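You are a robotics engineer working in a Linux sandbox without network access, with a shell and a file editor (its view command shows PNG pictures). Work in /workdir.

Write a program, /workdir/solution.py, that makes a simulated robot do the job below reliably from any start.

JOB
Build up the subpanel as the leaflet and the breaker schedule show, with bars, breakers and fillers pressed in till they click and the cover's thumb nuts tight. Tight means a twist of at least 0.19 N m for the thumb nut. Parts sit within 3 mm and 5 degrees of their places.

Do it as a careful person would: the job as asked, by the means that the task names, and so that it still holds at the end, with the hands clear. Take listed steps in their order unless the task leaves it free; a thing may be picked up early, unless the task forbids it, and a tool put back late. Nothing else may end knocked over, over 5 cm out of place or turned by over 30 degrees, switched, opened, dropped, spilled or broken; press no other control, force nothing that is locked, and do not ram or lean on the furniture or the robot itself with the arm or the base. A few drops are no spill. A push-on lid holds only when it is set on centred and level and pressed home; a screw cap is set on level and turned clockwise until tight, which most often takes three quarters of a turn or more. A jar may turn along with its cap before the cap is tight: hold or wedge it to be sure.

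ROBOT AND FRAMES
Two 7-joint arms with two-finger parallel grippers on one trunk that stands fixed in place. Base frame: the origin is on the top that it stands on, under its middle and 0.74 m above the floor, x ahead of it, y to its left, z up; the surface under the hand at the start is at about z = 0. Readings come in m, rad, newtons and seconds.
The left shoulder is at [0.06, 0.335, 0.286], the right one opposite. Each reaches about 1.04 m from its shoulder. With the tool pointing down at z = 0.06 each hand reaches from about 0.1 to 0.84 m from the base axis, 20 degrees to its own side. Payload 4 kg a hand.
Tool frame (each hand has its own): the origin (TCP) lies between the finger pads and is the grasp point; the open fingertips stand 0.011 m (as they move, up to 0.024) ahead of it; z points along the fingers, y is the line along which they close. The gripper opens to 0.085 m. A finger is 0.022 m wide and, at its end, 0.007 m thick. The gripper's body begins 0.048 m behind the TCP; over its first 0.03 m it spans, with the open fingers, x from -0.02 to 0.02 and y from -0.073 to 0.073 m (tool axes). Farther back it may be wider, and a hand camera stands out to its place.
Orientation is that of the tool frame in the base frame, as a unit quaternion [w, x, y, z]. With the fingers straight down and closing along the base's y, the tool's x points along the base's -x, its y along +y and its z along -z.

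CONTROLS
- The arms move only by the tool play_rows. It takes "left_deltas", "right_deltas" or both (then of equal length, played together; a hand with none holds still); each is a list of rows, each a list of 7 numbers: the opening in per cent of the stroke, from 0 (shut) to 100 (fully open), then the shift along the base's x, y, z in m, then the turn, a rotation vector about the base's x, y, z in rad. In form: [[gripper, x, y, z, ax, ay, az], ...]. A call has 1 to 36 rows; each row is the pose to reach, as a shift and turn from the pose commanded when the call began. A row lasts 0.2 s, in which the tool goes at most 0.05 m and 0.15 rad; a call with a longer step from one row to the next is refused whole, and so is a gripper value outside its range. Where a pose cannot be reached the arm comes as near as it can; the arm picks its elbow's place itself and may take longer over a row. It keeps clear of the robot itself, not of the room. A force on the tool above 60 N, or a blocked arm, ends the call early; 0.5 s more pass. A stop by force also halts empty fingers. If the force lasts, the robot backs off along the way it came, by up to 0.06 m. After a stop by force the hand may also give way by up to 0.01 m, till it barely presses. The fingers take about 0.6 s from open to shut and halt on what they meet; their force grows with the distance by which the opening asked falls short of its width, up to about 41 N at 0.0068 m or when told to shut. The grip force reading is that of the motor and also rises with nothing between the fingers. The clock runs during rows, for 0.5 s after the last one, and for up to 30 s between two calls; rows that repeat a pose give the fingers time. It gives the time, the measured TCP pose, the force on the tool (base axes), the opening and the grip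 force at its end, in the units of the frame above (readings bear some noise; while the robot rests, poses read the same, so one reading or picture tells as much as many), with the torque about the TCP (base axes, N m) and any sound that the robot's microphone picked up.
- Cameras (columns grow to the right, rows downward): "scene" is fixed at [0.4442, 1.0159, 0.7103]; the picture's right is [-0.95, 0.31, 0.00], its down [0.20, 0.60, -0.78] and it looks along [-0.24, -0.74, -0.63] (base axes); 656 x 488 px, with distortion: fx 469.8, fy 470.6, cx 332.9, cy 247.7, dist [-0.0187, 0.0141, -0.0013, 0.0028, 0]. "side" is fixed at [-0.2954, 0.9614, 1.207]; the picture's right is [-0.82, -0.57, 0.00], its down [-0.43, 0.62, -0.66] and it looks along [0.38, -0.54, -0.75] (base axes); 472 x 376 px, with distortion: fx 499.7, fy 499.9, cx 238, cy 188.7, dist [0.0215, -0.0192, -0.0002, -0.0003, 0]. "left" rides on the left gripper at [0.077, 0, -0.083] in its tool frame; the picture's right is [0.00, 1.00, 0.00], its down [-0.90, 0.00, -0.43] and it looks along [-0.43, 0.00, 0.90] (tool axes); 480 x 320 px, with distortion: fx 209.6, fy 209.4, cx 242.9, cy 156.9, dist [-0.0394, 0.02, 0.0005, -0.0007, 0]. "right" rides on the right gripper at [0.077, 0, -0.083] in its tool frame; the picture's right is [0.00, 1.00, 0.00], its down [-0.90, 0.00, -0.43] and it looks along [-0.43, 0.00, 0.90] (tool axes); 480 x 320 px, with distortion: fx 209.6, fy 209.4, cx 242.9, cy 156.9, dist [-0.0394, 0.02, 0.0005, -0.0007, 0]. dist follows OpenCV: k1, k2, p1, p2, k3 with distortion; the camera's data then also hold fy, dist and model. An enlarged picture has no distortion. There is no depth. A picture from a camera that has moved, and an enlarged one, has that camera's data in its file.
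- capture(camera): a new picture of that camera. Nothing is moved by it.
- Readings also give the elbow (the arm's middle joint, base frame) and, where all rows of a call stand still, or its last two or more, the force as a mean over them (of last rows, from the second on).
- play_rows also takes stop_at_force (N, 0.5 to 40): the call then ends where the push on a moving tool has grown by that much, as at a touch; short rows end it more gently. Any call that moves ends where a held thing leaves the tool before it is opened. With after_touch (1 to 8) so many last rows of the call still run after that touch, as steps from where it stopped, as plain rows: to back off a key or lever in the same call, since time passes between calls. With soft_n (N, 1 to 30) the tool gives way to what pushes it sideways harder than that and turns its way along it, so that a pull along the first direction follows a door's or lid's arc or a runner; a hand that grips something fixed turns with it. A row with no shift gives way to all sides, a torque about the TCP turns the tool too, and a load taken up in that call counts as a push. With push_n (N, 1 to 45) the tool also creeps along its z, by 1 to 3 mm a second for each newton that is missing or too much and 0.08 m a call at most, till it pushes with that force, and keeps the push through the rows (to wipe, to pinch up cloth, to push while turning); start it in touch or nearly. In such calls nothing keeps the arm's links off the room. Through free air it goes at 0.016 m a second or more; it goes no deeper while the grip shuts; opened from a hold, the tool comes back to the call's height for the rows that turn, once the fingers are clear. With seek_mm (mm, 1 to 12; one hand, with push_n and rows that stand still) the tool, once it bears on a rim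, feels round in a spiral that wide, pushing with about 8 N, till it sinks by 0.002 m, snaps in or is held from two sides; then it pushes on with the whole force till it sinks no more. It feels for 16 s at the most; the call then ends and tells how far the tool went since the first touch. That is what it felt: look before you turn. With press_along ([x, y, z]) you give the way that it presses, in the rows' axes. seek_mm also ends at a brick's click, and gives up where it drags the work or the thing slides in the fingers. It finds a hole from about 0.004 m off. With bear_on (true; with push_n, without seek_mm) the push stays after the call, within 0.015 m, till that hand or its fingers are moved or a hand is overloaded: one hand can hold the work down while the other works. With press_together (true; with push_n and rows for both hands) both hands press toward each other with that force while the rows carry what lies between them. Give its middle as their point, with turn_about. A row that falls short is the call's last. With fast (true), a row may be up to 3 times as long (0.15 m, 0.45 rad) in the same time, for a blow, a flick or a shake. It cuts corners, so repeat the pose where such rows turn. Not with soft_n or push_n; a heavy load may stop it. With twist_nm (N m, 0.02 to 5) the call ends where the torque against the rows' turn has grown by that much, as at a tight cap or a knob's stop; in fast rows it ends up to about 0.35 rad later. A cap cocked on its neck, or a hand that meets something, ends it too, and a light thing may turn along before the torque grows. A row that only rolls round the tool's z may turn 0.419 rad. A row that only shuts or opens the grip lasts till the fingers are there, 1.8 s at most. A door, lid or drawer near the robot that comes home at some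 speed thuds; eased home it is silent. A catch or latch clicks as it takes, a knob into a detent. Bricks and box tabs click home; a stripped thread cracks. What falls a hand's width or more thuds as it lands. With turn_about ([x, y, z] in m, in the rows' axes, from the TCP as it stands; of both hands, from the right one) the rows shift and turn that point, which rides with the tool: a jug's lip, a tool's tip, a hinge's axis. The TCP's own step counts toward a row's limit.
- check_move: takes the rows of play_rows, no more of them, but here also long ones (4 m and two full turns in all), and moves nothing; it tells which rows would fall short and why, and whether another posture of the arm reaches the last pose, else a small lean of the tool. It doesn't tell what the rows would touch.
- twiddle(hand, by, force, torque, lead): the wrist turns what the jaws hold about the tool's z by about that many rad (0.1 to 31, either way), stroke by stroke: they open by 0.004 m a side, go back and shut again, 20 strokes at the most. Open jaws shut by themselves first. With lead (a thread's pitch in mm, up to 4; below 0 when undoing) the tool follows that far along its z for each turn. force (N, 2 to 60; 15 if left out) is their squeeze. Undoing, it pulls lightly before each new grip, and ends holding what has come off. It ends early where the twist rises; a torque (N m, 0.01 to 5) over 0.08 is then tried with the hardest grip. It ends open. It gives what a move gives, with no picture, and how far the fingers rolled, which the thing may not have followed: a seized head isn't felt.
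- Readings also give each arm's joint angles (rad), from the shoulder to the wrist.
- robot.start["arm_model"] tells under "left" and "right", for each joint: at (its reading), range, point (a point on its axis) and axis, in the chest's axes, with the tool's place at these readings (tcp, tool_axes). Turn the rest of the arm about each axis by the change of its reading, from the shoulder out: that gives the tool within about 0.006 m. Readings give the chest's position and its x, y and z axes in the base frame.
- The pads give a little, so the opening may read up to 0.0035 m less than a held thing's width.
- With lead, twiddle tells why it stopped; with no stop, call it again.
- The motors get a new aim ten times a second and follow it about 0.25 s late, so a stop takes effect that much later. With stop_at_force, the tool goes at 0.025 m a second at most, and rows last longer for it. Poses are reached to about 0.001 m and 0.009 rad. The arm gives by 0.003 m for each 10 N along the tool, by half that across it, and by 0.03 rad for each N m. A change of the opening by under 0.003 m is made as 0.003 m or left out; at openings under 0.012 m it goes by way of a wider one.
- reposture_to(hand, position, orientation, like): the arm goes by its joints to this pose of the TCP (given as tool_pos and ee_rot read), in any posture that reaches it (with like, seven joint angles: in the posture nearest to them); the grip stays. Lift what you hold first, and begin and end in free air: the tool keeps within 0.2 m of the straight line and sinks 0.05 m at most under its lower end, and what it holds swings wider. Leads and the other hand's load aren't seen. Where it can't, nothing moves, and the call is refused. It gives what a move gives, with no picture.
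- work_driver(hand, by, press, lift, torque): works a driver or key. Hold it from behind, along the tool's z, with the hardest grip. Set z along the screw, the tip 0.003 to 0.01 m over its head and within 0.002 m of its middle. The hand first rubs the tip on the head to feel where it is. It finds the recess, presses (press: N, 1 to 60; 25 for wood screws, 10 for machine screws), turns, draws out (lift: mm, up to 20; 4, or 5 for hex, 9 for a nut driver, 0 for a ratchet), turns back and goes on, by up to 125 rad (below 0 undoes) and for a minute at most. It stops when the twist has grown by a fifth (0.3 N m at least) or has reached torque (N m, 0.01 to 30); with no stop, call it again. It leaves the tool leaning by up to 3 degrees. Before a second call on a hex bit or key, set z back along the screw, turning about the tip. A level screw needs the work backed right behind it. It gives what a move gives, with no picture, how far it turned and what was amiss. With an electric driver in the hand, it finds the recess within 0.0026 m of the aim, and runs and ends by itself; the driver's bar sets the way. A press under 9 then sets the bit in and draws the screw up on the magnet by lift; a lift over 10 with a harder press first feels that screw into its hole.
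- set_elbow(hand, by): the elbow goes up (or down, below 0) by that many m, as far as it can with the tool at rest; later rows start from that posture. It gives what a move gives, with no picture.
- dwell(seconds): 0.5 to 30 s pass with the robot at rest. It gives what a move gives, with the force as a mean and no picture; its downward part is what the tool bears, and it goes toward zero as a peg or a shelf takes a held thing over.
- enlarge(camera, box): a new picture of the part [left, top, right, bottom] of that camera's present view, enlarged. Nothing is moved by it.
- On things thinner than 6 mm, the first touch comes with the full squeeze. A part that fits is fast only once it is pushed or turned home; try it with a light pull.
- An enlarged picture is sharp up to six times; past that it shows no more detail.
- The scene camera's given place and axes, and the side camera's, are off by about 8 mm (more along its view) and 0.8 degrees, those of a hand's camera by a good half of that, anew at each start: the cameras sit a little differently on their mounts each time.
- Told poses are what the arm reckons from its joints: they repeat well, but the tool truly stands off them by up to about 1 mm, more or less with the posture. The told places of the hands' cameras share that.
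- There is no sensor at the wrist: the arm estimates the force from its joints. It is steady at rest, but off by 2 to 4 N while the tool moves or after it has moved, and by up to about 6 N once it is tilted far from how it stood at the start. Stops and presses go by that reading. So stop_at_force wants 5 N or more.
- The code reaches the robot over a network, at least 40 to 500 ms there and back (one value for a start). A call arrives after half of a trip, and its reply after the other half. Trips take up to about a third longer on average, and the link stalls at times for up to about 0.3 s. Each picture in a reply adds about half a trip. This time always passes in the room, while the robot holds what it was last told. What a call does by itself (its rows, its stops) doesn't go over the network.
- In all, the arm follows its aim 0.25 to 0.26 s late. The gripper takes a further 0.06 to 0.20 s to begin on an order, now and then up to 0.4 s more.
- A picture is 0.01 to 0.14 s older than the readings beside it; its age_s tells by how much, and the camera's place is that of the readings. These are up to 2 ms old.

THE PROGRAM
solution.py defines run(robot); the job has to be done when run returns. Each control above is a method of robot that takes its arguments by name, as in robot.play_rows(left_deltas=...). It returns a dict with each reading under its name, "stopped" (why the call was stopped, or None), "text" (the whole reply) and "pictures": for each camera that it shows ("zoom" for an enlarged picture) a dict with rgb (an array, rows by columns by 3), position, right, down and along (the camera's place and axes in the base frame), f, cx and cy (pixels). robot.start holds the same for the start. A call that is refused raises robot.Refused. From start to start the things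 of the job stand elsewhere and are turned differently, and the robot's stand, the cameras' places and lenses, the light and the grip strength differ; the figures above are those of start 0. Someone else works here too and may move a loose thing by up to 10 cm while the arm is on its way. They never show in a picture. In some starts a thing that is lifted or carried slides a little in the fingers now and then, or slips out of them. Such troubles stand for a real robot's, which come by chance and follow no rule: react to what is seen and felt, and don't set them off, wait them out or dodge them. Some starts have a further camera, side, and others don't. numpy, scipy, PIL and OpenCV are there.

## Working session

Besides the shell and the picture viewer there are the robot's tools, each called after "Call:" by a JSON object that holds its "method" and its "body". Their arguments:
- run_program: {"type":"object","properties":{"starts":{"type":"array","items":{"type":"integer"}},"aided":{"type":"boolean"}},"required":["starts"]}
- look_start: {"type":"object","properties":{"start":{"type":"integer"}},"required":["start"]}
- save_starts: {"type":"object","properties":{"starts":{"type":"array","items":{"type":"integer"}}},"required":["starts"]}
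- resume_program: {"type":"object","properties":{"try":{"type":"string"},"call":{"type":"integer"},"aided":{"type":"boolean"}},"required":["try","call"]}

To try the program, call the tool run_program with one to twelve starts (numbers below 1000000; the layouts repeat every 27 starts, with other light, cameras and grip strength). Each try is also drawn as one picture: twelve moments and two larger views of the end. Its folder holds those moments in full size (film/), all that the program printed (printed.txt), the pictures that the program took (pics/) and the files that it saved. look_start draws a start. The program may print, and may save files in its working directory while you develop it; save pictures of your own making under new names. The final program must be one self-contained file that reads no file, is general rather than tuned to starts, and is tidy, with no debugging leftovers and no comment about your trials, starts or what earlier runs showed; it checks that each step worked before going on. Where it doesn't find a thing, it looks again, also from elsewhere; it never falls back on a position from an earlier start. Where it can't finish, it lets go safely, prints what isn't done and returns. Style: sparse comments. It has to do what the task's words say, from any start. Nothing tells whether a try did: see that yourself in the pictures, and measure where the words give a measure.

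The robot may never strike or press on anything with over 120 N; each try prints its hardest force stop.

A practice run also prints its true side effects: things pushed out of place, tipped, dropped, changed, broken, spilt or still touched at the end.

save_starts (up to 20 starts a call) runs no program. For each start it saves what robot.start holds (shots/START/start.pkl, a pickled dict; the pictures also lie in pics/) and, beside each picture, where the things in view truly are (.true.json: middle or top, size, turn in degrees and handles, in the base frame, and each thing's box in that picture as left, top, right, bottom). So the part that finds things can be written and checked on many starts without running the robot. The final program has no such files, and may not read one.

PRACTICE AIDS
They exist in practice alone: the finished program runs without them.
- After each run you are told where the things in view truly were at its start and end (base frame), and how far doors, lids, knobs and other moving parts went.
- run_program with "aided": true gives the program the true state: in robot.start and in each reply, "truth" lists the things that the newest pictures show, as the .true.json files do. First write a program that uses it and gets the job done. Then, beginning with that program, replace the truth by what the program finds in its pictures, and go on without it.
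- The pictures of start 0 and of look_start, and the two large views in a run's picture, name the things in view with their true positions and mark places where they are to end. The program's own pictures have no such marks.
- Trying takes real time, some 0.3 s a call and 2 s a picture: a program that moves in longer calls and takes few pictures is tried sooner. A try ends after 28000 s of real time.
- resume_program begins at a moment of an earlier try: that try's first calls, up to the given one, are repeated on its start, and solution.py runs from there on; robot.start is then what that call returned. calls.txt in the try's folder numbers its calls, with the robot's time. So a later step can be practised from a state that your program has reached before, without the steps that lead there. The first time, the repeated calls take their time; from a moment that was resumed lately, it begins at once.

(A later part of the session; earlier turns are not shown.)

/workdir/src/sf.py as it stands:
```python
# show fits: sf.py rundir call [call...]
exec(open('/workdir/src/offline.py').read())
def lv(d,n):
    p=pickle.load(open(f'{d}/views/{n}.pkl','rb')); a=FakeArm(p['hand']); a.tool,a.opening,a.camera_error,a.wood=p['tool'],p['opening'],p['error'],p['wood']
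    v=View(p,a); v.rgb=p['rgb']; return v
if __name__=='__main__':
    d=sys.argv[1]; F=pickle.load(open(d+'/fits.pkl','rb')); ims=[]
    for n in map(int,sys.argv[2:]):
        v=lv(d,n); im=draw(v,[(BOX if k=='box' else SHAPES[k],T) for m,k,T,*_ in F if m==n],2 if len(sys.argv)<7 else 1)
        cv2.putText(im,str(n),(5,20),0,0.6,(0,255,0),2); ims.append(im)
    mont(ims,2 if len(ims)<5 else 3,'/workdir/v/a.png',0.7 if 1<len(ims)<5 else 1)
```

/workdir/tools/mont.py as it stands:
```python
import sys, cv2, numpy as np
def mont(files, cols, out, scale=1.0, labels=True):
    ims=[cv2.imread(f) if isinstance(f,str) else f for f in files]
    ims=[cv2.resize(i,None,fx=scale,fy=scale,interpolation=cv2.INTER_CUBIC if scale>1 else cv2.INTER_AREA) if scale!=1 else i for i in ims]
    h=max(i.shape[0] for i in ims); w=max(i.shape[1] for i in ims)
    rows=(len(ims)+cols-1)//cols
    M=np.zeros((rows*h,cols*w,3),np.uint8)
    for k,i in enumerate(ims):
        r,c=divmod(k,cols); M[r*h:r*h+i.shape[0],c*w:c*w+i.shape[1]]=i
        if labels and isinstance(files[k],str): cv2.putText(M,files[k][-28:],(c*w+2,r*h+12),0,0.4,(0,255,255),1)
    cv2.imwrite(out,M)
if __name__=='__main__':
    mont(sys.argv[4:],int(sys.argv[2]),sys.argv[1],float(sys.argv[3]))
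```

Call:
{"method": "run_program", "body": {"starts": [170,167,171,177,179,162,165,168,173,176,180,183], "aided": true}}

```text
start 170: the program ran to its end; ended at 1953 s after 830 calls; force stops 0; side effects: none; picture: runs/037_start170/film.png
truly, at the start (base frame, m): cable entry middle [0.18, -0.208, 0.017], turned 63.0 degrees; cable entry middle [0.243, -0.016, 0.017], turned 115.0 degrees; subpanel cover middle [0.399, 0.056, 0.016], turned 94.0 degrees; double breaker middle [0.276, -0.722, 0.025], turned 168.0 degrees; single breaker middle [0.501, -0.294, 0.012], turned -163.0 degrees; single breaker middle [0.308, -0.461, 0.012], turned 118.0 degrees; single breaker middle [0.132, -0.583, 0.012], turned 76.0 degrees; single breaker middle [0.299, -0.591, 0.012], turned 23.0 degrees; double breaker middle [0.096, -0.467, 0.025], turned -164.0 degrees; single breaker middle [0.494, -0.635, 0.012], turned 176.0 degrees; single breaker middle [0.454, -0.498, 0.012], turned 59.0 degrees; neutral bar middle [0.075, -0.091, 0.007], turned 91.0 degrees; ground bar middle [0.217, -0.568, 0.007], turned 2.0 degrees; filler plate middle [0.421, -0.75, 0.012], turned 28.0 degrees; thumb nut middle [0.122, -0.278, 0.008], turned -100.0 degrees; filler plate middle [0.408, -0.657, 0.012], turned 168.0 degrees
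truly, at the end (base frame, m): cable entry middle [0.423, -0.23, 0.044], turned -90.0 degrees; cable entry middle [0.424, -0.33, 0.044], turned -90.0 degrees; subpanel cover middle [0.32, -0.28, 0.077], turned -90.0 degrees; double breaker middle [0.359, -0.229, 0.051], turned -90.0 degrees; single breaker middle [0.359, -0.267, 0.051], turned -90.0 degrees; single breaker middle [0.359, -0.293, 0.051], turned -90.0 degrees; single breaker middle [0.359, -0.318, 0.051], turned -90.0 degrees; single breaker middle [0.281, -0.343, 0.051], turned 90.0 degrees; double breaker middle [0.281, -0.28, 0.051], turned 90.0 degrees; single breaker middle [0.281, -0.318, 0.051], turned -90.0 degrees; single breaker middle [0.281, -0.242, 0.051], turned 90.0 degrees; ground bar middle [0.32, -0.378, 0.015], turned -90.0 degrees; filler plate middle [0.28, -0.217, 0.07], turned -90.0 degrees; thumb nut middle [0.32, -0.159, 0.071], turned 17.0 degrees; filler plate middle [0.359, -0.344, 0.07], turned -90.0 degrees; thumb nut middle [0.32, -0.401, 0.071], turned -86.0 degrees
The subpanel is built up.

start 167: the program ran to its end; ended at 2277 s after 950 calls; force stops 0; side effects: none; picture: runs/037_start167/film.png
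truly, at the start (base frame, m): cable entry middle [0.165, -0.282, 0.017], turned -172.0 degrees; cable entry middle [0.152, -0.235, 0.017], turned 152.0 degrees; subpanel cover middle [0.372, -0.126, 0.016], turned -180.0 degrees; double breaker middle [0.113, -0.829, 0.025], turned 27.0 degrees; single breaker middle [0.137, -0.631, 0.012], turned -81.0 degrees; single breaker middle [0.16, -0.504, 0.012], turned -166.0 degrees; single breaker middle [0.378, -0.732, 0.012], turned 87.0 degrees; single breaker middle [0.27, -0.62, 0.012], turned 64.0 degrees; double breaker middle [0.029, -0.549, 0.025], turned -26.0 degrees; single breaker middle [0.427, -0.639, 0.012], turned 76.0 degrees; single breaker middle [0.495, -0.583, 0.012], turned 126.0 degrees; neutral bar middle [0.073, -0.085, 0.007], turned 177.0 degrees; ground bar middle [0.454, -0.823, 0.007], turned 121.0 degrees; filler plate middle [0.478, -0.416, 0.012], turned 85.0 degrees; thumb nut middle [0.181, -0.418, 0.008], turned -21.0 degrees; filler plate middle [0.362, -0.818, 0.012], turned -148.0 degrees
truly, at the end (base frame, m): cable entry middle [0.424, -0.33, 0.044], turned 91.0 degrees; cable entry middle [0.424, -0.43, 0.044], turned -90.0 degrees; subpanel cover middle [0.321, -0.381, 0.077], turned 90.0 degrees; double breaker middle [0.359, -0.329, 0.051], turned -90.0 degrees; single breaker middle [0.281, -0.418, 0.051], turned -90.0 degrees; single breaker middle [0.281, -0.342, 0.051], turned 90.0 degrees; single breaker middle [0.359, -0.418, 0.051], turned -90.0 degrees; single breaker middle [0.359, -0.393, 0.051], turned -90.0 degrees; double breaker middle [0.281, -0.38, 0.051], turned -90.0 degrees; single breaker middle [0.359, -0.367, 0.051], turned -90.0 degrees;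 single breaker middle [0.281, -0.443, 0.051], turned -90.0 degrees; neutral bar middle [0.32, -0.282, 0.015], turned -90.0 degrees; ground bar middle [0.32, -0.478, 0.015], turned -90.0 degrees; filler plate middle [0.282, -0.317, 0.07], turned 90.0 degrees; thumb nut middle [0.32, -0.501, 0.071], turned 124.0 degrees; filler plate middle [0.36, -0.445, 0.07], turned 90.0 degrees
Trouble with the thumb nut: the fingers missed the thumb nut
Trouble with the thumb nut: the fingers missed the thumb nut
Trouble with the thumb nut: the fingers missed the thumb nut
Trouble with the thumb nut: the fingers missed the thumb nut
Trouble with the thumb nut: the thumb nut slipped out of the fingers
The subpanel is built up.

start 171: the program ran to its end; ended at 2020 s after 811 calls; force stops 0; side effects: none; picture: runs/037_start171/film.png
truly, at the start (base frame, m): cable entry middle [0.084, 0.034, 0.017], turned -65.0 degrees; cable entry middle [0.248, 0.056, 0.017], turned 13.0 degrees; subpanel cover middle [0.422, 0.012, 0.016], turned -95.0 degrees; double breaker middle [0.563, -0.71, 0.025], turned 134.0 degrees; single breaker middle [0.12, -0.22, 0.012], turned 102.0 degrees; single breaker middle [0.108, -0.543, 0.012], turned -4.0 degrees; single breaker middle [0.306, -0.559, 0.012], turned -7.0 degrees; single breaker middle [0.386, -0.452, 0.012], turned 93.0 degrees; double breaker middle [0.502, -0.331, 0.025], turned 132.0 degrees; single breaker middle [0.434, -0.588, 0.012], turned -25.0 degrees; single breaker middle [0.16, -0.415, 0.012], turned -148.0 degrees; neutral bar middle [0.197, -0.066, 0.007], turned -44.0 degrees; ground bar middle [0.228, -0.576, 0.007], turned -176.0 degrees; filler plate middle [0.114, -0.703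, 0.012], turned -69.0 degrees; thumb nut middle [0.264, -0.462, 0.008], turned -153.0 degrees; filler plate middle [0.257, -0.724, 0.012], turned 125.0 degrees
truly, at the end (base frame, m): cable entry middle [0.424, -0.33, 0.044], turned 90.0 degrees; cable entry middle [0.424, -0.23, 0.044], turned 90.0 degrees; subpanel cover middle [0.32, -0.279, 0.077], turned 90.0 degrees; double breaker middle [0.359, -0.229, 0.051], turned -90.0 degrees; single breaker middle [0.359, -0.267, 0.051], turned 90.0 degrees; single breaker middle [0.281, -0.344, 0.051], turned 90.0 degrees; single breaker middle [0.359, -0.318, 0.051], turned -90.0 degrees; single breaker middle [0.359, -0.293, 0.051], turned -91.0 degrees; double breaker middle [0.281, -0.28, 0.051], turned 90.0 degrees; single breaker middle [0.281, -0.318, 0.051], turned -90.0 degrees; single breaker middle [0.281, -0.242, 0.051], turned 90.0 degrees; neutral bar middle [0.32, -0.182, 0.015], turned -90.0 degrees; ground bar middle [0.32, -0.378, 0.015], turned -90.0 degrees; filler plate middle [0.281, -0.216, 0.07], turned 90.0 degrees; thumb nut middle [0.32, -0.159, 0.071], turned -130.0 degrees; filler plate middle [0.358, -0.343, 0.07], turned -90.0 degrees
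The subpanel is built up.

start 177: the program ran to its end; ended at 1927 s after 788 calls; force stops 0; side effects: none; picture: runs/037_start177/film.png
truly, at the start (base frame, m): cable entry middle [0.232, 0.058, 0.017], turned -142.0 degrees; cable entry middle [0.077, 0.047, 0.017], turned -3.0 degrees; subpanel cover middle [0.43, 0.02, 0.016], turned 93.0 degrees; double breaker middle [0.489, -0.363, 0.025], turned 94.0 degrees; single breaker middle [0.123, -0.431, 0.012], turned -9.0 degrees; single breaker middle [0.527, -0.637, 0.012], turned 22.0 degrees; single breaker middle [0.299, -0.599, 0.012], turned 64.0 degrees; single breaker middle [0.098, -0.573, 0.012], turned -32.0 degrees; double breaker middle [0.406, -0.576, 0.025], turned -175.0 degrees; single breaker middle [0.467, -0.478, 0.012], turned 49.0 degrees; single breaker middle [0.303, -0.475, 0.012], turned -21.0 degrees; neutral bar middle [0.131, -0.043, 0.007], turned -61.0 degrees; ground bar middle [0.147, -0.179, 0.007], turned 156.0 degrees; filler plate middle [0.125, -0.75, 0.012], turned 66.0 degrees; thumb nut middle [0.13, -0.274, 0.008], turned 56.0 degrees; filler plate middle [0.394, -0.669, 0.012], turned 144.0 degrees
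truly, at the end (base frame, m): cable entry middle [0.423, -0.23, 0.044], turned 90.0 degrees; cable entry middle [0.424, -0.33, 0.044], turned 90.0 degrees; subpanel cover middle [0.32, -0.28, 0.077], turned -90.0 degrees; double breaker middle [0.359, -0.229, 0.051], turned -90.0 degrees; single breaker middle [0.281, -0.318, 0.051], turned -90.0 degrees; single breaker middle [0.281, -0.344, 0.051], turned 90.0 degrees; single breaker middle [0.359, -0.318, 0.051], turned -90.0 degrees; single breaker middle [0.281, -0.242, 0.051], turned 90.0 degrees; double breaker middle [0.281, -0.28, 0.051], turned 90.0 degrees; single breaker middle [0.359, -0.267, 0.051], turned -91.0 degrees; single breaker middle [0.359, -0.293, 0.051], turned 90.0 degrees; neutral bar middle [0.32, -0.182, 0.015], turned -90.0 degrees; ground bar middle [0.32, -0.378, 0.015], turned -90.0 degrees; filler plate middle [0.281, -0.216, 0.07], turned -90.0 degrees; thumb nut middle [0.32, -0.159, 0.071], turned -5.0 degrees; filler plate middle [0.359, -0.343, 0.07], turned -90.0 degrees
The subpanel is built up.

start 179: the program ran to its end; ended at 1379 s after 517 calls; force stops 0; side effects: none; picture: runs/037_start179/film.png
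truly, at the start (base frame, m): cable entry middle [0.32, 0.462, 0.017], turned 149.0 degrees; cable entry middle [0.146, 0.398, 0.017], turned 103.0 degrees; subpanel cover middle [0.384, 0.294, 0.016], turned -180.0 degrees; double breaker middle [0.19, -0.04, 0.036], turned 0.0 degrees; single breaker middle [0.408, -0.16, 0.012], turned -83.0 degrees; single breaker middle [0.276, -0.202, 0.012], turned 86.0 degrees; single breaker middle [0.292, -0.37, 0.012], turned -148.0 degrees; single breaker middle [0.411, -0.283, 0.012], turned -162.0 degrees; double breaker middle [0.523, -0.327, 0.025], turned 125.0 degrees; single breaker middle [0.535, -0.446, 0.012], turned -12.0 degrees; single breaker middle [0.473, -0.061, 0.012], turned 72.0 degrees; neutral bar middle [0.175, 0.297, 0.007], turned 144.0 degrees; ground bar middle [0.16, -0.197, 0.007], turned -112.0 degrees; filler plate middle [0.177, -0.391, 0.012], turned 0.0 degrees; thumb nut middle [0.057, -0.162, 0.008], turned -32.0 degrees; filler plate middle [0.224, -0.47, 0.012], turned -51.0 degrees
truly, at the end (base frame, m): cable entry middle [0.424, -0.03, 0.044], turned -90.0 degrees; cable entry middle [0.424, 0.07, 0.044], turned -90.0 degrees; subpanel cover middle [0.384, 0.294, 0.016], turned -180.0 degrees; double breaker middle [0.19, -0.04, 0.036], turned 0.0 degrees; single breaker middle [0.408, -0.16, 0.012], turned -83.0 degrees; single breaker middle [0.276, -0.202, 0.012], turned 86.0 degrees; single breaker middle [0.292, -0.37, 0.012], turned -148.0 degrees; single breaker middle [0.411, -0.283, 0.012], turned -162.0 degrees; double breaker middle [0.523, -0.327, 0.025], turned 125.0 degrees; single breaker middle [0.535, -0.446, 0.012], turned -12.0 degrees; single breaker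 middle [0.473, -0.061, 0.012], turned 72.0 degrees; neutral bar middle [0.32, 0.118, 0.015], turned -90.0 degrees; ground bar middle [0.32, -0.078, 0.015], turned -90.0 degrees; filler plate middle [0.177, -0.391, 0.012], turned 0.0 degrees; thumb nut middle [0.057, -0.162, 0.008], turned -32.0 degrees; filler plate middle [0.224, -0.47, 0.012], turned -51.0 degrees
Trouble with the 60 A breaker: no 60 A breaker is seen
Trouble with the 60 A breaker: no 60 A breaker is seen
Trouble with the 60 A breaker: no 60 A breaker is seen
Trouble with the 60 A breaker: no 60 A breaker is seen
Trouble with the 60 A breaker: no 60 A breaker is seen
Not done: 60 A breaker, 15 A breaker, 20 A breaker, 10 A breaker, 20 A breaker, 30 A breaker, 15 A breaker, 20 A breaker, cover, filler, filler, thumb nut, thumb nut

start 162: the program ran to its end; ended at 2122 s after 828 calls; force stops 0; side effects: none; picture: runs/037_start162/film.png
truly, at the start (base frame, m): cable entry middle [0.186, 0.512, 0.017], turned 34.0 degrees; cable entry middle [0.36, 0.561, 0.017], turned -59.0 degrees; subpanel cover middle [0.378, 0.378, 0.016], turned 174.0 degrees; double breaker middle [0.291, -0.302, 0.025], turned -112.0 degrees; single breaker middle [0.317, -0.181, 0.012], turned 3.0 degrees; single breaker middle [0.163, 0.063, 0.012], turned 106.0 degrees; single breaker middle [0.397, -0.086, 0.012], turned 85.0 degrees; single breaker middle [0.5, -0.319, 0.012], turned -124.0 degrees; double breaker middle [0.421, -0.249, 0.025], turned -90.0 degrees; single breaker middle [0.072, -0.096, 0.012], turned -169.0 degrees; single breaker middle [0.554, -0.161, 0.012], turned 35.0 degrees; neutral bar middle [0.119, 0.215, 0.007], turned 105.0 degrees; ground bar middle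 [0.501, -0.04, 0.007], turned 150.0 degrees; filler plate middle [0.101, -0.238, 0.012], turned 63.0 degrees; thumb nut middle [0.168, -0.025, 0.008], turned -75.0 degrees; filler plate middle [0.297, -0.087, 0.012], turned 96.0 degrees
truly, at the end (base frame, m): cable entry middle [0.423, 0.17, 0.044], turned -90.0 degrees; cable entry middle [0.424, 0.07, 0.044], turned 90.0 degrees; subpanel cover middle [0.32, 0.12, 0.077], turned -90.0 degrees; double breaker middle [0.359, 0.171, 0.051], turned -90.0 degrees; single breaker middle [0.359, 0.133, 0.051], turned -90.0 degrees; single breaker middle [0.359, 0.107, 0.051], turned -90.0 degrees; single breaker middle [0.359, 0.082, 0.051], turned 90.0 degrees; single breaker middle [0.281, 0.056, 0.051], turned 90.0 degrees; double breaker middle [0.281, 0.12, 0.051], turned 90.0 degrees; single breaker middle [0.281, 0.082, 0.051], turned -90.0 degrees; single breaker middle [0.281, 0.158, 0.051], turned -90.0 degrees; neutral bar middle [0.32, 0.218, 0.015], turned 90.0 degrees; ground bar middle [0.32, 0.022, 0.015], turned 90.0 degrees; filler plate middle [0.281, 0.184, 0.07], turned -90.0 degrees; thumb nut middle [0.32, 0.241, 0.071], turned 170.0 degrees; filler plate middle [0.359, 0.057, 0.07], turned -90.0 degrees
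Trouble with the ground bar: the ground bar slipped out of the fingers
Trouble with the 10 A breaker: the fingers missed the 10 A breaker
Trouble with the 10 A breaker: the 10 A breaker slipped out of the fingers
Trouble with the 30 A breaker: the 30 A breaker slipped out of the fingers
Trouble with the 20 A breaker: the 20 A breaker slipped out of the fingers
The subpanel is built up.

start 165: the program ran to its end; ended at 1869 s after 775 calls; force stops 0; side effects: none; picture: runs/037_start165/film.png
truly, at the start (base frame, m): cable entry middle [0.249, 0.039, 0.017], turned 7.0 degrees; cable entry middle [0.394, 0.007, 0.017], turned -35.0 degrees; subpanel cover middle [0.353, -0.16, 0.016], turned -180.0 degrees; double breaker middle [0.236, -0.775, 0.025], turned -171.0 degrees; single breaker middle [0.349, -0.787, 0.012], turned 5.0 degrees; single breaker middle [0.097, -0.668, 0.012], turned 136.0 degrees; single breaker middle [0.006, -0.848, 0.012], turned 171.0 degrees; single breaker middle [0.081, -0.472, 0.012], turned 87.0 degrees; double breaker middle [0.213, -0.662, 0.025], turned -54.0 degrees; single breaker middle [0.44, -0.548, 0.012], turned 122.0 degrees; single breaker middle [0.446, -0.325, 0.012], turned 5.0 degrees; neutral bar middle [0.039, -0.138, 0.007], turned 11.0 degrees; ground bar middle [0.353, -0.641, 0.007], turned 105.0 degrees; filler plate middle [0.452, -0.849, 0.012], turned 71.0 degrees; thumb nut middle [0.038, -0.769, 0.008], turned -37.0 degrees; filler plate middle [0.272, -0.867, 0.012], turned -118.0 degrees
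truly, at the end (base frame, m): cable entry middle [0.373, -0.48, 0.044], turned -90.0 degrees; cable entry middle [0.373, -0.38, 0.044], turned 90.0 degrees; subpanel cover middle [0.269, -0.431, 0.077], turned -90.0 degrees; double breaker middle [0.309, -0.379, 0.051], turned -90.0 degrees; single breaker middle [0.231, -0.468, 0.051], turned -90.0 degrees; single breaker middle [0.231, -0.494, 0.051], turned -90.0 degrees; single breaker middle [0.309, -0.468, 0.051], turned -90.0 degrees; single breaker middle [0.309, -0.443, 0.051], turned -90.0 degrees; double breaker middle [0.231, -0.43, 0.051], turned -90.0 degrees; single breaker middle [0.309, -0.417, 0.051], turned -90.0 degrees; single breaker middle [0.231, -0.392, 0.051], turned 90.0 degrees; neutral bar middle [0.27, -0.332, 0.015], turned -90.0 degrees; ground bar middle [0.27, -0.528, 0.015], turned -90.0 degrees; filler plate middle [0.23, -0.367, 0.07], turned 90.0 degrees; thumb nut middle [0.27, -0.551, 0.071], turned 112.0 degrees; filler plate middle [0.308, -0.494, 0.07], turned 90.0 degrees
Trouble with the 15 A breaker: the fingers missed the 15 A breaker
The subpanel is built up.

start 168: the program ran to its end; ended at 2310 s after 942 calls; force stops 0; side effects: none; picture: runs/037_start168/film.png
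truly, at the start (base frame, m): cable entry middle [0.111, -0.122, 0.017], turned 167.0 degrees; cable entry middle [0.185, -0.337, 0.017], turned 55.0 degrees; subpanel cover middle [0.377, -0.218, 0.016], turned 179.0 degrees; double breaker middle [0.499, -0.482, 0.025], turned -152.0 degrees; single breaker middle [0.51, -0.938, 0.012], turned 0.0 degrees; single breaker middle [0.313, -0.77, 0.012], turned -124.0 degrees; single breaker middle [0.106, -0.691, 0.012], turned 162.0 degrees; single breaker middle [0.198, -0.594, 0.036], turned -5.0 degrees; double breaker middle [0.363, -0.969, 0.025], turned 165.0 degrees; single breaker middle [0.266, -0.969, 0.012], turned 176.0 degrees; single breaker middle [0.592, -0.796, 0.012], turned 178.0 degrees; neutral bar middle [0.088, -0.213, 0.007], turned 134.0 degrees; ground bar middle [0.276, -0.708, 0.007], turned 110.0 degrees; filler plate middle [0.139, -0.909, 0.012], turned 63.0 degrees; thumb nut middle [0.134, -0.586, 0.008], turned -137.0 degrees; filler plate middle [0.233, -0.854, 0.012], turned -97.0 degrees
truly, at the end (base frame, m): cable entry middle [0.424, -0.43, 0.044], turned -90.0 degrees; cable entry middle [0.424, -0.53, 0.044], turned -90.0 degrees; subpanel cover middle [0.32, -0.48, 0.077], turned 90.0 degrees; double breaker middle [0.359, -0.429, 0.051], turned -90.0 degrees; single breaker middle [0.281, -0.518, 0.051], turned -90.0 degrees; single breaker middle [0.281, -0.442, 0.051], turned -90.0 degrees; single breaker middle [0.359, -0.518, 0.051], turned -90.0 degrees; single breaker middle [0.359, -0.493, 0.051], turned 90.0 degrees; double breaker middle [0.281, -0.48, 0.051], turned 90.0 degrees; single breaker middle [0.359, -0.467, 0.051], turned -90.0 degrees; single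 breaker middle [0.281, -0.543, 0.051], turned -90.0 degrees; neutral bar middle [0.32, -0.382, 0.015], turned 90.0 degrees; ground bar middle [0.32, -0.578, 0.015], turned -90.0 degrees; filler plate middle [0.281, -0.417, 0.07], turned -91.0 degrees; thumb nut middle [0.32, -0.359, 0.071], turned 36.0 degrees; filler plate middle [0.359, -0.544, 0.07], turned 90.0 degrees
Trouble with the cable entry: there is no way to take the cable entry
Trouble with the neutral bar: the neutral bar slipped out of the fingers
Trouble with the 20 A breaker: the 20 A breaker slipped out of the fingers
Trouble with the 30 A breaker: the 30 A breaker slipped out of the fingers
Trouble with the 30 A breaker: the 30 A breaker slipped out of the fingers
Trouble with the filler: the fingers missed the filler
The subpanel is built up.

start 173: the program ran to its end; ended at 2252 s after 838 calls; force stops 0; side effects: none; picture: runs/037_start173/film.png
truly, at the start (base frame, m): cable entry middle [0.046, -0.109, 0.017], turned -65.0 degrees; cable entry middle [0.3, -0.085, 0.017], turned -126.0 degrees; subpanel cover middle [0.353, -0.26, 0.016], turned -180.0 degrees; double breaker middle [0.444, -0.577, 0.025], turned 137.0 degrees; single breaker middle [0.257, -0.721, 0.012], turned -87.0 degrees; single breaker middle [0.094, -0.805, 0.012], turned 21.0 degrees; single breaker middle [0.058, -0.638, 0.012], turned -117.0 degrees; single breaker middle [0.241, -0.829, 0.012], turned -91.0 degrees; double breaker middle [0.433, -0.704, 0.025], turned -32.0 degrees; single breaker middle [0.314, -0.993, 0.012], turned -51.0 degrees; single breaker middle [0.451, -0.445, 0.012], turned -143.0 degrees; neutral bar middle [0.083, -0.443, 0.007], turned 65.0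 degrees; ground bar middle [0.13, -0.993, 0.007], turned 45.0 degrees; filler plate middle [0.478, -0.861, 0.012], turned 13.0 degrees; thumb nut middle [0.358, -0.859, 0.008], turned -92.0 degrees; filler plate middle [0.34, -0.774, 0.012], turned -180.0 degrees
truly, at the end (base frame, m): cable entry middle [0.374, -0.58, 0.044], turned 90.0 degrees; cable entry middle [0.374, -0.48, 0.044], turned 90.0 degrees; subpanel cover middle [0.27, -0.53, 0.077], turned 90.0 degrees; double breaker middle [0.309, -0.479, 0.051], turned -90.0 degrees; single breaker middle [0.309, -0.517, 0.051], turned -90.0 degrees; single breaker middle [0.231, -0.593, 0.051], turned 90.0 degrees; single breaker middle [0.309, -0.568, 0.051], turned -90.0 degrees; single breaker middle [0.231, -0.492, 0.051], turned -90.0 degrees; double breaker middle [0.231, -0.53, 0.051], turned -90.0 degrees; single breaker middle [0.231, -0.568, 0.051], turned 90.0 degrees; single breaker middle [0.309, -0.543, 0.051], turned -90.0 degrees; neutral bar middle [0.27, -0.432, 0.015], turned -90.0 degrees; ground bar middle [0.27, -0.628, 0.015], turned -90.0 degrees; filler plate middle [0.231, -0.466, 0.07], turned 90.0 degrees; thumb nut middle [0.27, -0.409, 0.071], turned 55.0 degrees; filler plate middle [0.309, -0.593, 0.07], turned 90.0 degrees
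Trouble with the cable entry: the 60 A breaker slipped out of the fingers
Trouble with the 10 A breaker: the 10 A breaker slipped out of the fingers
Trouble with the 15 A breaker: the 15 A breaker slipped out of the fingers
The subpanel is built up.

start 176: the program ran to its end; ended at 2067 s after 820 calls; force stops 0; side effects: none; picture: runs/037_start176/film.png
truly, at the start (base frame, m): cable entry middle [0.402, 0.528, 0.017], turned -32.0 degrees; cable entry middle [0.261, 0.536, 0.017], turned -6.0 degrees; subpanel cover middle [0.384, 0.374, 0.016], turned -179.0 degrees; double breaker middle [0.519, -0.172, 0.025], turned 116.0 degrees; single breaker middle [0.119, 0.102, 0.012], turned 124.0 degrees; single breaker middle [0.509, -0.004, 0.012], turned -164.0 degrees; single breaker middle [0.296, -0.101, 0.012], turned 64.0 degrees; single breaker middle [0.246, -0.287, 0.012], turned 162.0 degrees; double breaker middle [0.35, -0.351, 0.025], turned -120.0 degrees; single breaker middle [0.379, -0.247, 0.012], turned -33.0 degrees; single breaker middle [0.475, 0.169, 0.012], turned 149.0 degrees; neutral bar middle [0.185, 0.452, 0.007], turned 28.0 degrees; ground bar middle [0.128, -0.179, 0.007], turned -159.0 degrees; filler plate middle [0.394, -0.064, 0.012], turned -154.0 degrees; thumb nut middle [0.197, -0.064, 0.008], turned -93.0 degrees; filler plate middle [0.484, -0.326, 0.012], turned -70.0 degrees
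truly, at the end (base frame, m): cable entry middle [0.424, 0.17, 0.044], turned 90.0 degrees; cable entry middle [0.423, 0.07, 0.044], turned -90.0 degrees; subpanel cover middle [0.32, 0.121, 0.077], turned 90.0 degrees; double breaker middle [0.359, 0.171, 0.051], turned -90.0 degrees; single breaker middle [0.359, 0.133, 0.051], turned -90.0 degrees; single breaker middle [0.281, 0.158, 0.051], turned -90.0 degrees; single breaker middle [0.359, 0.082, 0.051], turned -90.0 degrees; single breaker middle [0.281, 0.057, 0.051], turned -90.0 degrees; double breaker middle [0.281, 0.12, 0.051], turned -90.0 degrees; single breaker middle [0.281, 0.082, 0.051], turned -90.0 degrees; single breaker middle [0.359, 0.107, 0.051], turned -90.0 degrees; neutral bar middle [0.32, 0.218, 0.015], turned 90.0 degrees; ground bar middle [0.32, 0.022, 0.015], turned -90.0 degrees; filler plate middle [0.359, 0.057, 0.07], turned 90.0 degrees; thumb nut middle [0.32, 0.241, 0.071], turned 81.0 degrees; filler plate middle [0.282, 0.185, 0.07], turned 89.0 degrees
Trouble with the 20 A breaker: the fingers missed the 20 A breaker
Trouble: the left arm was stopped: stopped in row 3 (left hand): the held thing left the tool; the commanded pose is now the measured one
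Trouble: the left arm was stopped: stopped in row 3 (left hand): the held thing left the tool; the commanded pose is now the measured one
Trouble: the left arm was stopped: stopped in row 3 (left hand): the held thing left the tool; the commanded pose is now the measured one
Trouble: the left arm was stopped: stopped in row 3 (left hand): the held thing left the tool; the commanded pose is now the measured one
Trouble: the left arm was stopped: stopped in row 3 (left hand): the held thing left the tool; the commanded pose is now the measured one
Trouble: the left arm was stopped: stopped in row 3 (left hand): the held thing left the tool; the commanded pose is now the measured one
Trouble: the left arm was stopped: stopped in row 3 (left hand): the held thing left the tool; the commanded pose is now the measured one
The subpanel is built up.

start 180: the program ran to its end; ended at 2314 s after 856 calls; force stops 0; side effects: none; picture: runs/037_start180/film.png
truly, at the start (base frame, m): cable entry middle [0.122, -0.068, 0.017], turned 9.0 degrees; cable entry middle [0.173, -0.36, 0.017], turned 24.0 degrees; subpanel cover middle [0.368, -0.267, 0.016], turned 176.0 degrees; double breaker middle [0.494, -0.801, 0.036], turned -106.0 degrees; single breaker middle [0.116, -0.843, 0.012], turned 120.0 degrees; single breaker middle [0.172, -0.451, 0.012], turned 167.0 degrees; single breaker middle [0.348, -0.766, 0.012], turned -138.0 degrees; single breaker middle [0.126, -0.67, 0.012], turned -133.0 degrees; double breaker middle [0.445, -0.894, 0.025], turned -101.0 degrees; single breaker middle [0.391, -1.006, 0.012], turned 154.0 degrees; single breaker middle [0.475, -0.682, 0.012], turned -60.0 degrees; neutral bar middle [0.287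, -0.088, 0.007], turned -17.0 degrees; ground bar middle [0.503, -0.553, 0.007], turned 25.0 degrees; filler plate middle [0.21, -0.963, 0.012], turned -122.0 degrees; thumb nut middle [0.577, -0.931, 0.008], turned -121.0 degrees; filler plate middle [0.254, -0.872, 0.012], turned -82.0 degrees
truly, at the end (base frame, m): cable entry middle [0.424, -0.48, 0.044], turned -90.0 degrees; cable entry middle [0.423, -0.58, 0.044], turned -90.0 degrees; subpanel cover middle [0.32, -0.53, 0.077], turned -90.0 degrees; double breaker middle [0.359, -0.479, 0.051], turned 90.0 degrees; single breaker middle [0.359, -0.517, 0.051], turned -90.0 degrees; single breaker middle [0.281, -0.593, 0.051], turned -90.0 degrees; single breaker middle [0.359, -0.568, 0.051], turned -90.0 degrees; single breaker middle [0.281, -0.492, 0.051], turned -90.0 degrees; double breaker middle [0.281, -0.53, 0.051], turned -90.0 degrees; single breaker middle [0.281, -0.568, 0.051], turned -90.0 degrees; single breaker middle [0.359, -0.543, 0.051], turned -90.0 degrees; neutral bar middle [0.32, -0.432, 0.015], turned -90.0 degrees; ground bar middle [0.32, -0.628, 0.015], turned -90.0 degrees; filler plate middle [0.281, -0.466, 0.07], turned 90.0 degrees; thumb nut middle [0.32, -0.651, 0.071], turned 4.0 degrees; filler plate middle [0.358, -0.594, 0.07], turned 90.0 degrees
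Trouble with the cable entry: the cable entry is not where it was
Trouble with the neutral bar: the fingers missed the neutral bar
The subpanel is built up.

start 183: the program ran to its end; ended at 2386 s after 1089 calls; force stops 0; side effects: none; picture: runs/037_start183/film.png
truly, at the start (base frame, m): cable entry middle [0.16, -0.094, 0.017], turned -87.0 degrees; cable entry middle [0.144, -0.547, 0.017], turned -136.0 degrees; subpanel cover middle [0.353, -0.26, 0.016], turned -180.0 degrees; double breaker middle [0.262, -0.86, 0.025], turned -103.0 degrees; single breaker middle [0.437, -0.583, 0.012], turned -12.0 degrees; single breaker middle [0.48, -0.857, 0.012], turned 105.0 degrees; single breaker middle [0.039, -0.718, 0.012], turned -172.0 degrees; single breaker middle [0.231, -0.731, 0.012], turned -98.0 degrees; double breaker middle [0.29, -1.004, 0.025], turned -97.0 degrees; single breaker middle [0.436, -0.969, 0.012], turned -169.0 degrees; single breaker middle [0.415, -0.443, 0.012], turned -35.0 degrees; neutral bar middle [0.114, -0.182, 0.007], turned -24.0 degrees; ground bar middle [-0.007, -0.939, 0.007], turned 91.0 degrees; filler plate middle [0.104, -1.007, 0.012], turned 40.0 degrees; thumb nut middle [0.08, -0.848, 0.008], turned -115.0 degrees; filler plate middle [0.359, -0.714, 0.012], turned -155.0 degrees
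truly, at the end (base frame, m): cable entry middle [0.374, -0.48, 0.044], turned 90.0 degrees; cable entry middle [0.374, -0.58, 0.044], turned -90.0 degrees; subpanel cover middle [0.27, -0.529, 0.077], turned -90.0 degrees; double breaker middle [0.309, -0.479, 0.051], turned -90.0 degrees; single breaker middle [0.309, -0.517, 0.051], turned -90.0 degrees; single breaker middle [0.231, -0.594, 0.051], turned 90.0 degrees; single breaker middle [0.309, -0.568, 0.051], turned -90.0 degrees; single breaker middle [0.231, -0.492, 0.051], turned -89.0 degrees; double breaker middle [0.231, -0.53, 0.051], turned -90.0 degrees; single breaker middle [0.231, -0.568, 0.051], turned 90.0 degrees; single breaker middle [0.309, -0.543, 0.051], turned -90.0 degrees; ground bar middle [0.27, -0.628, 0.015], turned -90.0 degrees; filler plate middle [0.231, -0.466, 0.07], turned -90.0 degrees; thumb nut middle [0.27, -0.651, 0.071], turned 4.0 degrees; filler plate middle [0.309, -0.593, 0.07], turned 90.0 degrees; thumb nut middle [0.27, -0.409, 0.071], turned -165.0 degrees
Trouble with the cable entry: the cable entry is not where it was
Trouble with the cable entry: it is not as it seemed from afar
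Trouble with the cable entry: the cable entry does not get nearer to its seat
Trouble with the cable entry: the cable entry is not where it was
Trouble with the cable entry: it is not as it seemed from afar
Trouble with the cable entry: the cable entry does not get nearer to its seat
Trouble with the cable entry: the cable entry is not where it was
The subpanel is built up.
```

```bash
cd /workdir; cat tr.sh g.sh; for d in runs/037_*; do echo $d snaps $(grep -o "snap" $d/trace.txt | wc -l) pops $(grep -o "pop" $d/trace.txt | wc -l) tamp $(grep -c "tamp" $d/trace.txt) $(grep -E "cpu|real" $d/trace.txt | tr '\n' ' '); done; grep -E "stock|STEP|PRINT|choose|fallen" runs/037_start179/trace.txt | cut -c1-250
```

```text
#!/bin/bash
# tr.sh run pattern before after
grep -v "chec . can_follow\|enla . \|park<travel" /workdir/runs/$1/trace.txt | grep -m${5:-1} -B$3 -A$4 "$2" | sed "s/; the commanded pose.*//; s/{'stopped': .stopped in//; s/the force on the tool changed by as much as was asked/TOUCH/; s/  */ /g" | cut -c1-190
#!/bin/bash
grep -E "choose|PRINT|stock|sight |fallen|STEP|RESULT|inspect |lower F" /workdir/runs/$1/trace.txt | grep -v " enla " | sed -n "${2:-1,60}p" | sed 's/  */ /g; s/array(//; s/Trouble with the [^:]*://' | cut -c1-${3:-170}
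runs/037_start162 snaps 12 pops 0 tamp 0 cpu 245 real 2074 993
runs/037_start165 snaps 14 pops 2 tamp 0 cpu 237 real 1974 883
runs/037_start167 snaps 15 pops 3 tamp 0 cpu 328 real 2305 1089
runs/037_start168 snaps 12 pops 0 tamp 0 cpu 351 real 2342 1054
runs/037_start170 snaps 12 pops 0 tamp 0 cpu 202 real 1880 953
runs/037_start171 snaps 14 pops 2 tamp 7 cpu 214 real 1920 930
runs/037_start173 snaps 12 pops 0 tamp 0 cpu 218 real 1999 1024
runs/037_start176 snaps 14 pops 2 tamp 95 cpu 260 real 2098 970
runs/037_start177 snaps 16 pops 4 tamp 15 cpu 214 real 1887 914
runs/037_start179 snaps 2 pops 0 tamp 0 cpu 473 real 2104 567
runs/037_start180 snaps 12 pops 0 tamp 0 cpu 260 real 2131 1058
runs/037_start183 snaps 12 pops 0 tamp 0 cpu 299 real 2334 1164
    STEP 0 cable entry
    choose ('cable entry', array([0.15, 0.4 , 0.02]), 'set down', 'left')
    choose ('cable entry', array([0.48, 0.12, 0.02]), 'seat', 'left')
    STEP 1 cable entry
    choose ('cable entry', array([0.32, 0.46, 0.02]), 'seat', 'left')
    STEP 2 neutral bar
    choose ('neutral bar', array([0.17, 0.3 , 0.01]), 'pass', 'left')
    STEP 3 ground bar
    choose ('ground bar', array([ 0.16, -0.2 ,  0.01]), 'pass', 'left')
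    STEP 4 60 A breaker
    stock missing {'60 A breaker': 1} []
    fallen 60 A breaker 20s not found
    choose no 60 A breaker is seen
    PRINT Trouble with the 60 A breaker: no 60 A breaker is seen
    stock missing {'60 A breaker': 1} []
    fallen 60 A breaker 21s not found
    fallen 60 A breaker 20s not found
    choose no 60 A breaker is seen
    PRINT Trouble with the 60 A breaker: no 60 A breaker is seen
    stock missing {'60 A breaker': 1} [('th', 57, -161, 8, 0.99)]
    choose no 60 A breaker is seen
    PRINT Trouble with the 60 A breaker: no 60 A breaker is seen
    stock missing {'60 A breaker': 1} []
    fallen 60 A breaker 19s not found
    choose no 60 A breaker is seen
    PRINT Trouble with the 60 A breaker: no 60 A breaker is seen
    stock missing {'60 A breaker': 1} []
    fallen 60 A breaker 16s not found
    choose no 60 A breaker is seen
    PRINT Trouble with the 60 A breaker: no 60 A breaker is seen
    PRINT Not done: 60 A breaker, 15 A breaker, 20 A breaker, 10 A breaker, 20 A breaker, 30 A breaker, 15 A breaker, 20 A breaker, cover, filler, filler, thumb nut, thumb nut
```

View /workdir/runs/037_start179/film.png

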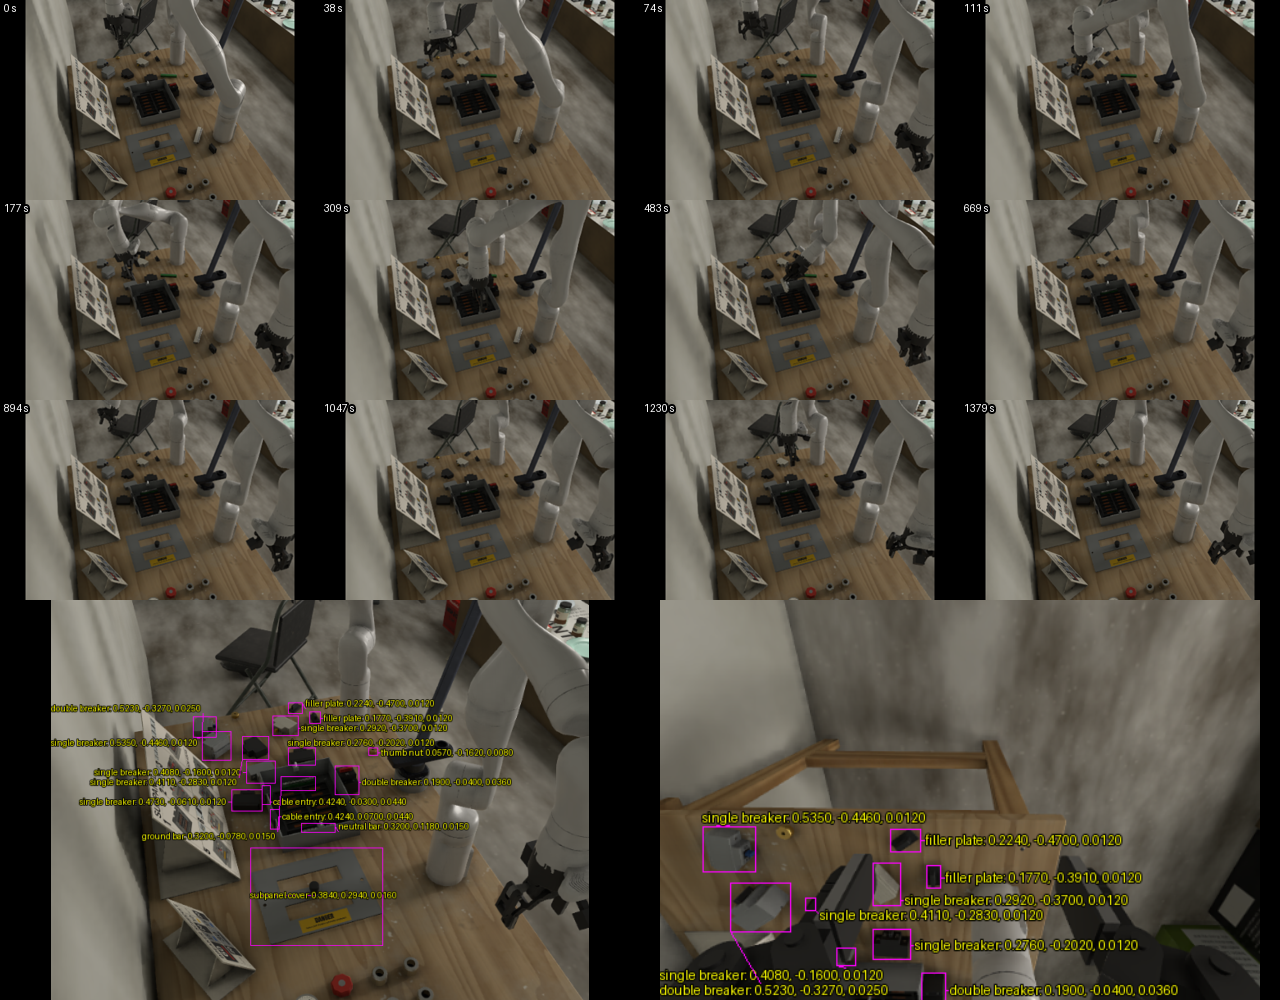

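```bash
cd /workdir; cat src/offline.py; cat src/vw.py; cat src/t4.py | head -30; grep " enla " runs/037_start179/trace.txt | grep -E "look" | awk '{printf "%s ",$1}'
```

```text
import pickle,sys,glob,json,time
sys.path.insert(0,'/workdir/tools')
from mont import mont
for f in sorted(glob.glob('/workdir/parts/*.py')): exec(compile(open(f).read(),f,'exec'))
np.set_printoptions(precision=2,suppress=True,linewidth=170)
class Fake:
    class Refused(Exception): pass
    def __init__(s,start): s.start=start
class FakeArm:
    def __init__(s,name): s.name=name; s.camera_error=np.eye(4)
def load_views(d,arms=None,name='views.pkl'):
    arms=arms or {n:FakeArm(n) for n in('left','right')}; V=[]
    for p in pickle.load(open(f'{d}/{name}','rb')):
        a=arms[p['hand']]; a.tool,a.opening=p['tool'],p['opening']; v=View(p,a); v.rgb=p['rgb']; v.d=p; V.append(v)
    for a in arms.values():
        if not hasattr(a,'wood'): a.wood=wood_tone([v for v in V if v.arm is a][:18])
    return V,arms
def draw(v,items,scale=2,gamma=0.7):
    im=cv2.resize((255*(v.rgb[...,::-1]/255.)**gamma).astype(np.uint8),None,fx=scale,fy=scale,interpolation=cv2.INTER_CUBIC)
    for it in items:
        sh,T=it[:2]; k,o=v.open_edges(sh,T,it[2] if len(it)>2 else ())
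        for u in v.project(apply(T,sh.points[k])):
            q=np.round((u+.5)*scale-.5).astype(int); im[q[1]:q[1]+1+(scale>2),q[0]:q[0]+1+(scale>2)]=(255,0,255)
    return im
def yaw_of(T): return np.degrees(np.arctan2(-T[0,1],T[1,1]))
KIND={'cable entry':'entry','subpanel cover':'cover','double breaker':'double','single breaker':'single','neutral bar':'bar','ground bar':'bar','filler plate':'filler','thumb nut':'nut'}
def load_run(d):
    V,arms=load_views(d); out=pickle.load(open(d+'/out.pkl','rb'))
    for n,a in arms.items(): a.camera_error,a.box=out[n]
    return V,arms,pickle.load(open(d+'/start.pkl','rb'))
def upgrade(s):
    if not isinstance(s.planes,list): s.planes=np.split(s.planes,s.first[1:]); s.balls=np.array([ball(x) for x in s.solids])
import sys; args=sys.argv[1:]; sys.argv=sys.argv[:1]
exec(open('/workdir/src/sf.py').read().split("if __name__")[0])
d=glob.glob('/workdir/runs/'+args[0].replace('s','_start'))[0]; ims=[]; fg=args[1]=='fg'
for n in map(int,args[1+fg:]):
    v=lv(d,n); im=draw(v,[],1); cv2.putText(im,str(n),(5,20),0,0.6,(0,255,0),2); ims.append(im)
    if fg: ims.append(cv2.cvtColor((v.foreground*255).astype(np.uint8),cv2.COLOR_GRAY2BGR))
mont(ims,2 if len(ims)<5 else 4 if fg else 3,'/workdir/v/a.png',1)
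# offline planner test on state_0.pkl files or survey dirs
exec(open('/workdir/src/offline.py').read())
import os,gzip
class C: pass
def cell_of(d,k=0):
    c=C(); c.barred=[]; c.latched=[]; c.sounds=Counter()
    if os.path.exists(d+f'/state_{k}.pkl'):
        st=pickle.load(gzip.open(d+f'/state_{k}.pkl')); c.arms=[]
        for x in st['arms']:
            a=Arm.__new__(Arm); vars(a).update(x); a.readings=st['readings']; a.load=None; c.arms.append(a)
        c.table=Table.__new__(Table); vars(c.table).update(st['table']); c.table.clutter=c.table.clutter.astype(np.float32); c.table.parts=[Part(*p) for p in st['parts']]; c.table.built=Shape.__new__(Shape); vars(c.table.built).update(st['built']); upgrade(c.table.built); c.needed=st['rest']['needed']
    else:
        V,fa,st=load_run(d); c.arms=[Arm(Fake(st),n,st,c.sounds) for n in('left','right')]
        tb=c.table=Table(c.arms); tb.box=fa['right'].box; tb.parts=[Part(*a) for a in pickle.load(open(d+'/parts.pkl','rb'))]
        tb.map_clutter(V)
    if not hasattr(c.table,'area') or c.table.area.all(): c.table.mark_out()
    c.table.posts=[(p[0],p[-1]) for p in c.table.posts]; c.table.phantoms=getattr(c.table,'phantoms',[]); c.__class__=Builder
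    return c
def dry(c,stop=None):
    tb=c.table; out=[]
    for k,(name,p) in enumerate(STEPS):
        if k==stop: break
        seat=pose(p=np.array(p)*MM); txt=name[:2]+':'
        for _ in range(9):
            try: part,P,act,mv=c.choose(name,seat)
            except Trouble as e: txt+='FAIL'; part=next((q for q in tb.parts if q.name==name),None); break
            txt+=('*' if part.name!=name else '')+mv.arm.name[0].upper()+('~' if mv.grasp.play>PLAY else '')+('' if part.kind not in BREAKERS or act=='seat' or mv.grasp.width==0.076 else str(round(mv.grasp.width*1000)))+{'seat':'s','pass':'p','set down':'d','drag':'g'}[act]
            if act=='pass':
                e,T,g=P.meeting(mv.arm,mv.grasp); act,mv=P.after_pass(c.other(mv.arm),g); txt+=act[2].replace('t','d').replace('a','s')
            if act=='seat':
8 10 12 14 19 21 23 25 31 33 35 37 39 41 47 49 51 53 55 57 59 61 68 70 76 78 80 82 118 120 130 145 146 156 166 167 177 187 205 206 215 232 243 244 256 267 269 271 273 275 277 280 282 288 294 296 298 300 302 323 325 327 329 331 333 335 337 340 343 345 347 349 351 393 395 397 399 401 403 405 407 410 412 414 416 418 420 427 429 431 433 435 437 439 441 444 446 448 450 452 454 474 476 482 484 486 488 490 492 495 497 499 501 504 506 
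```

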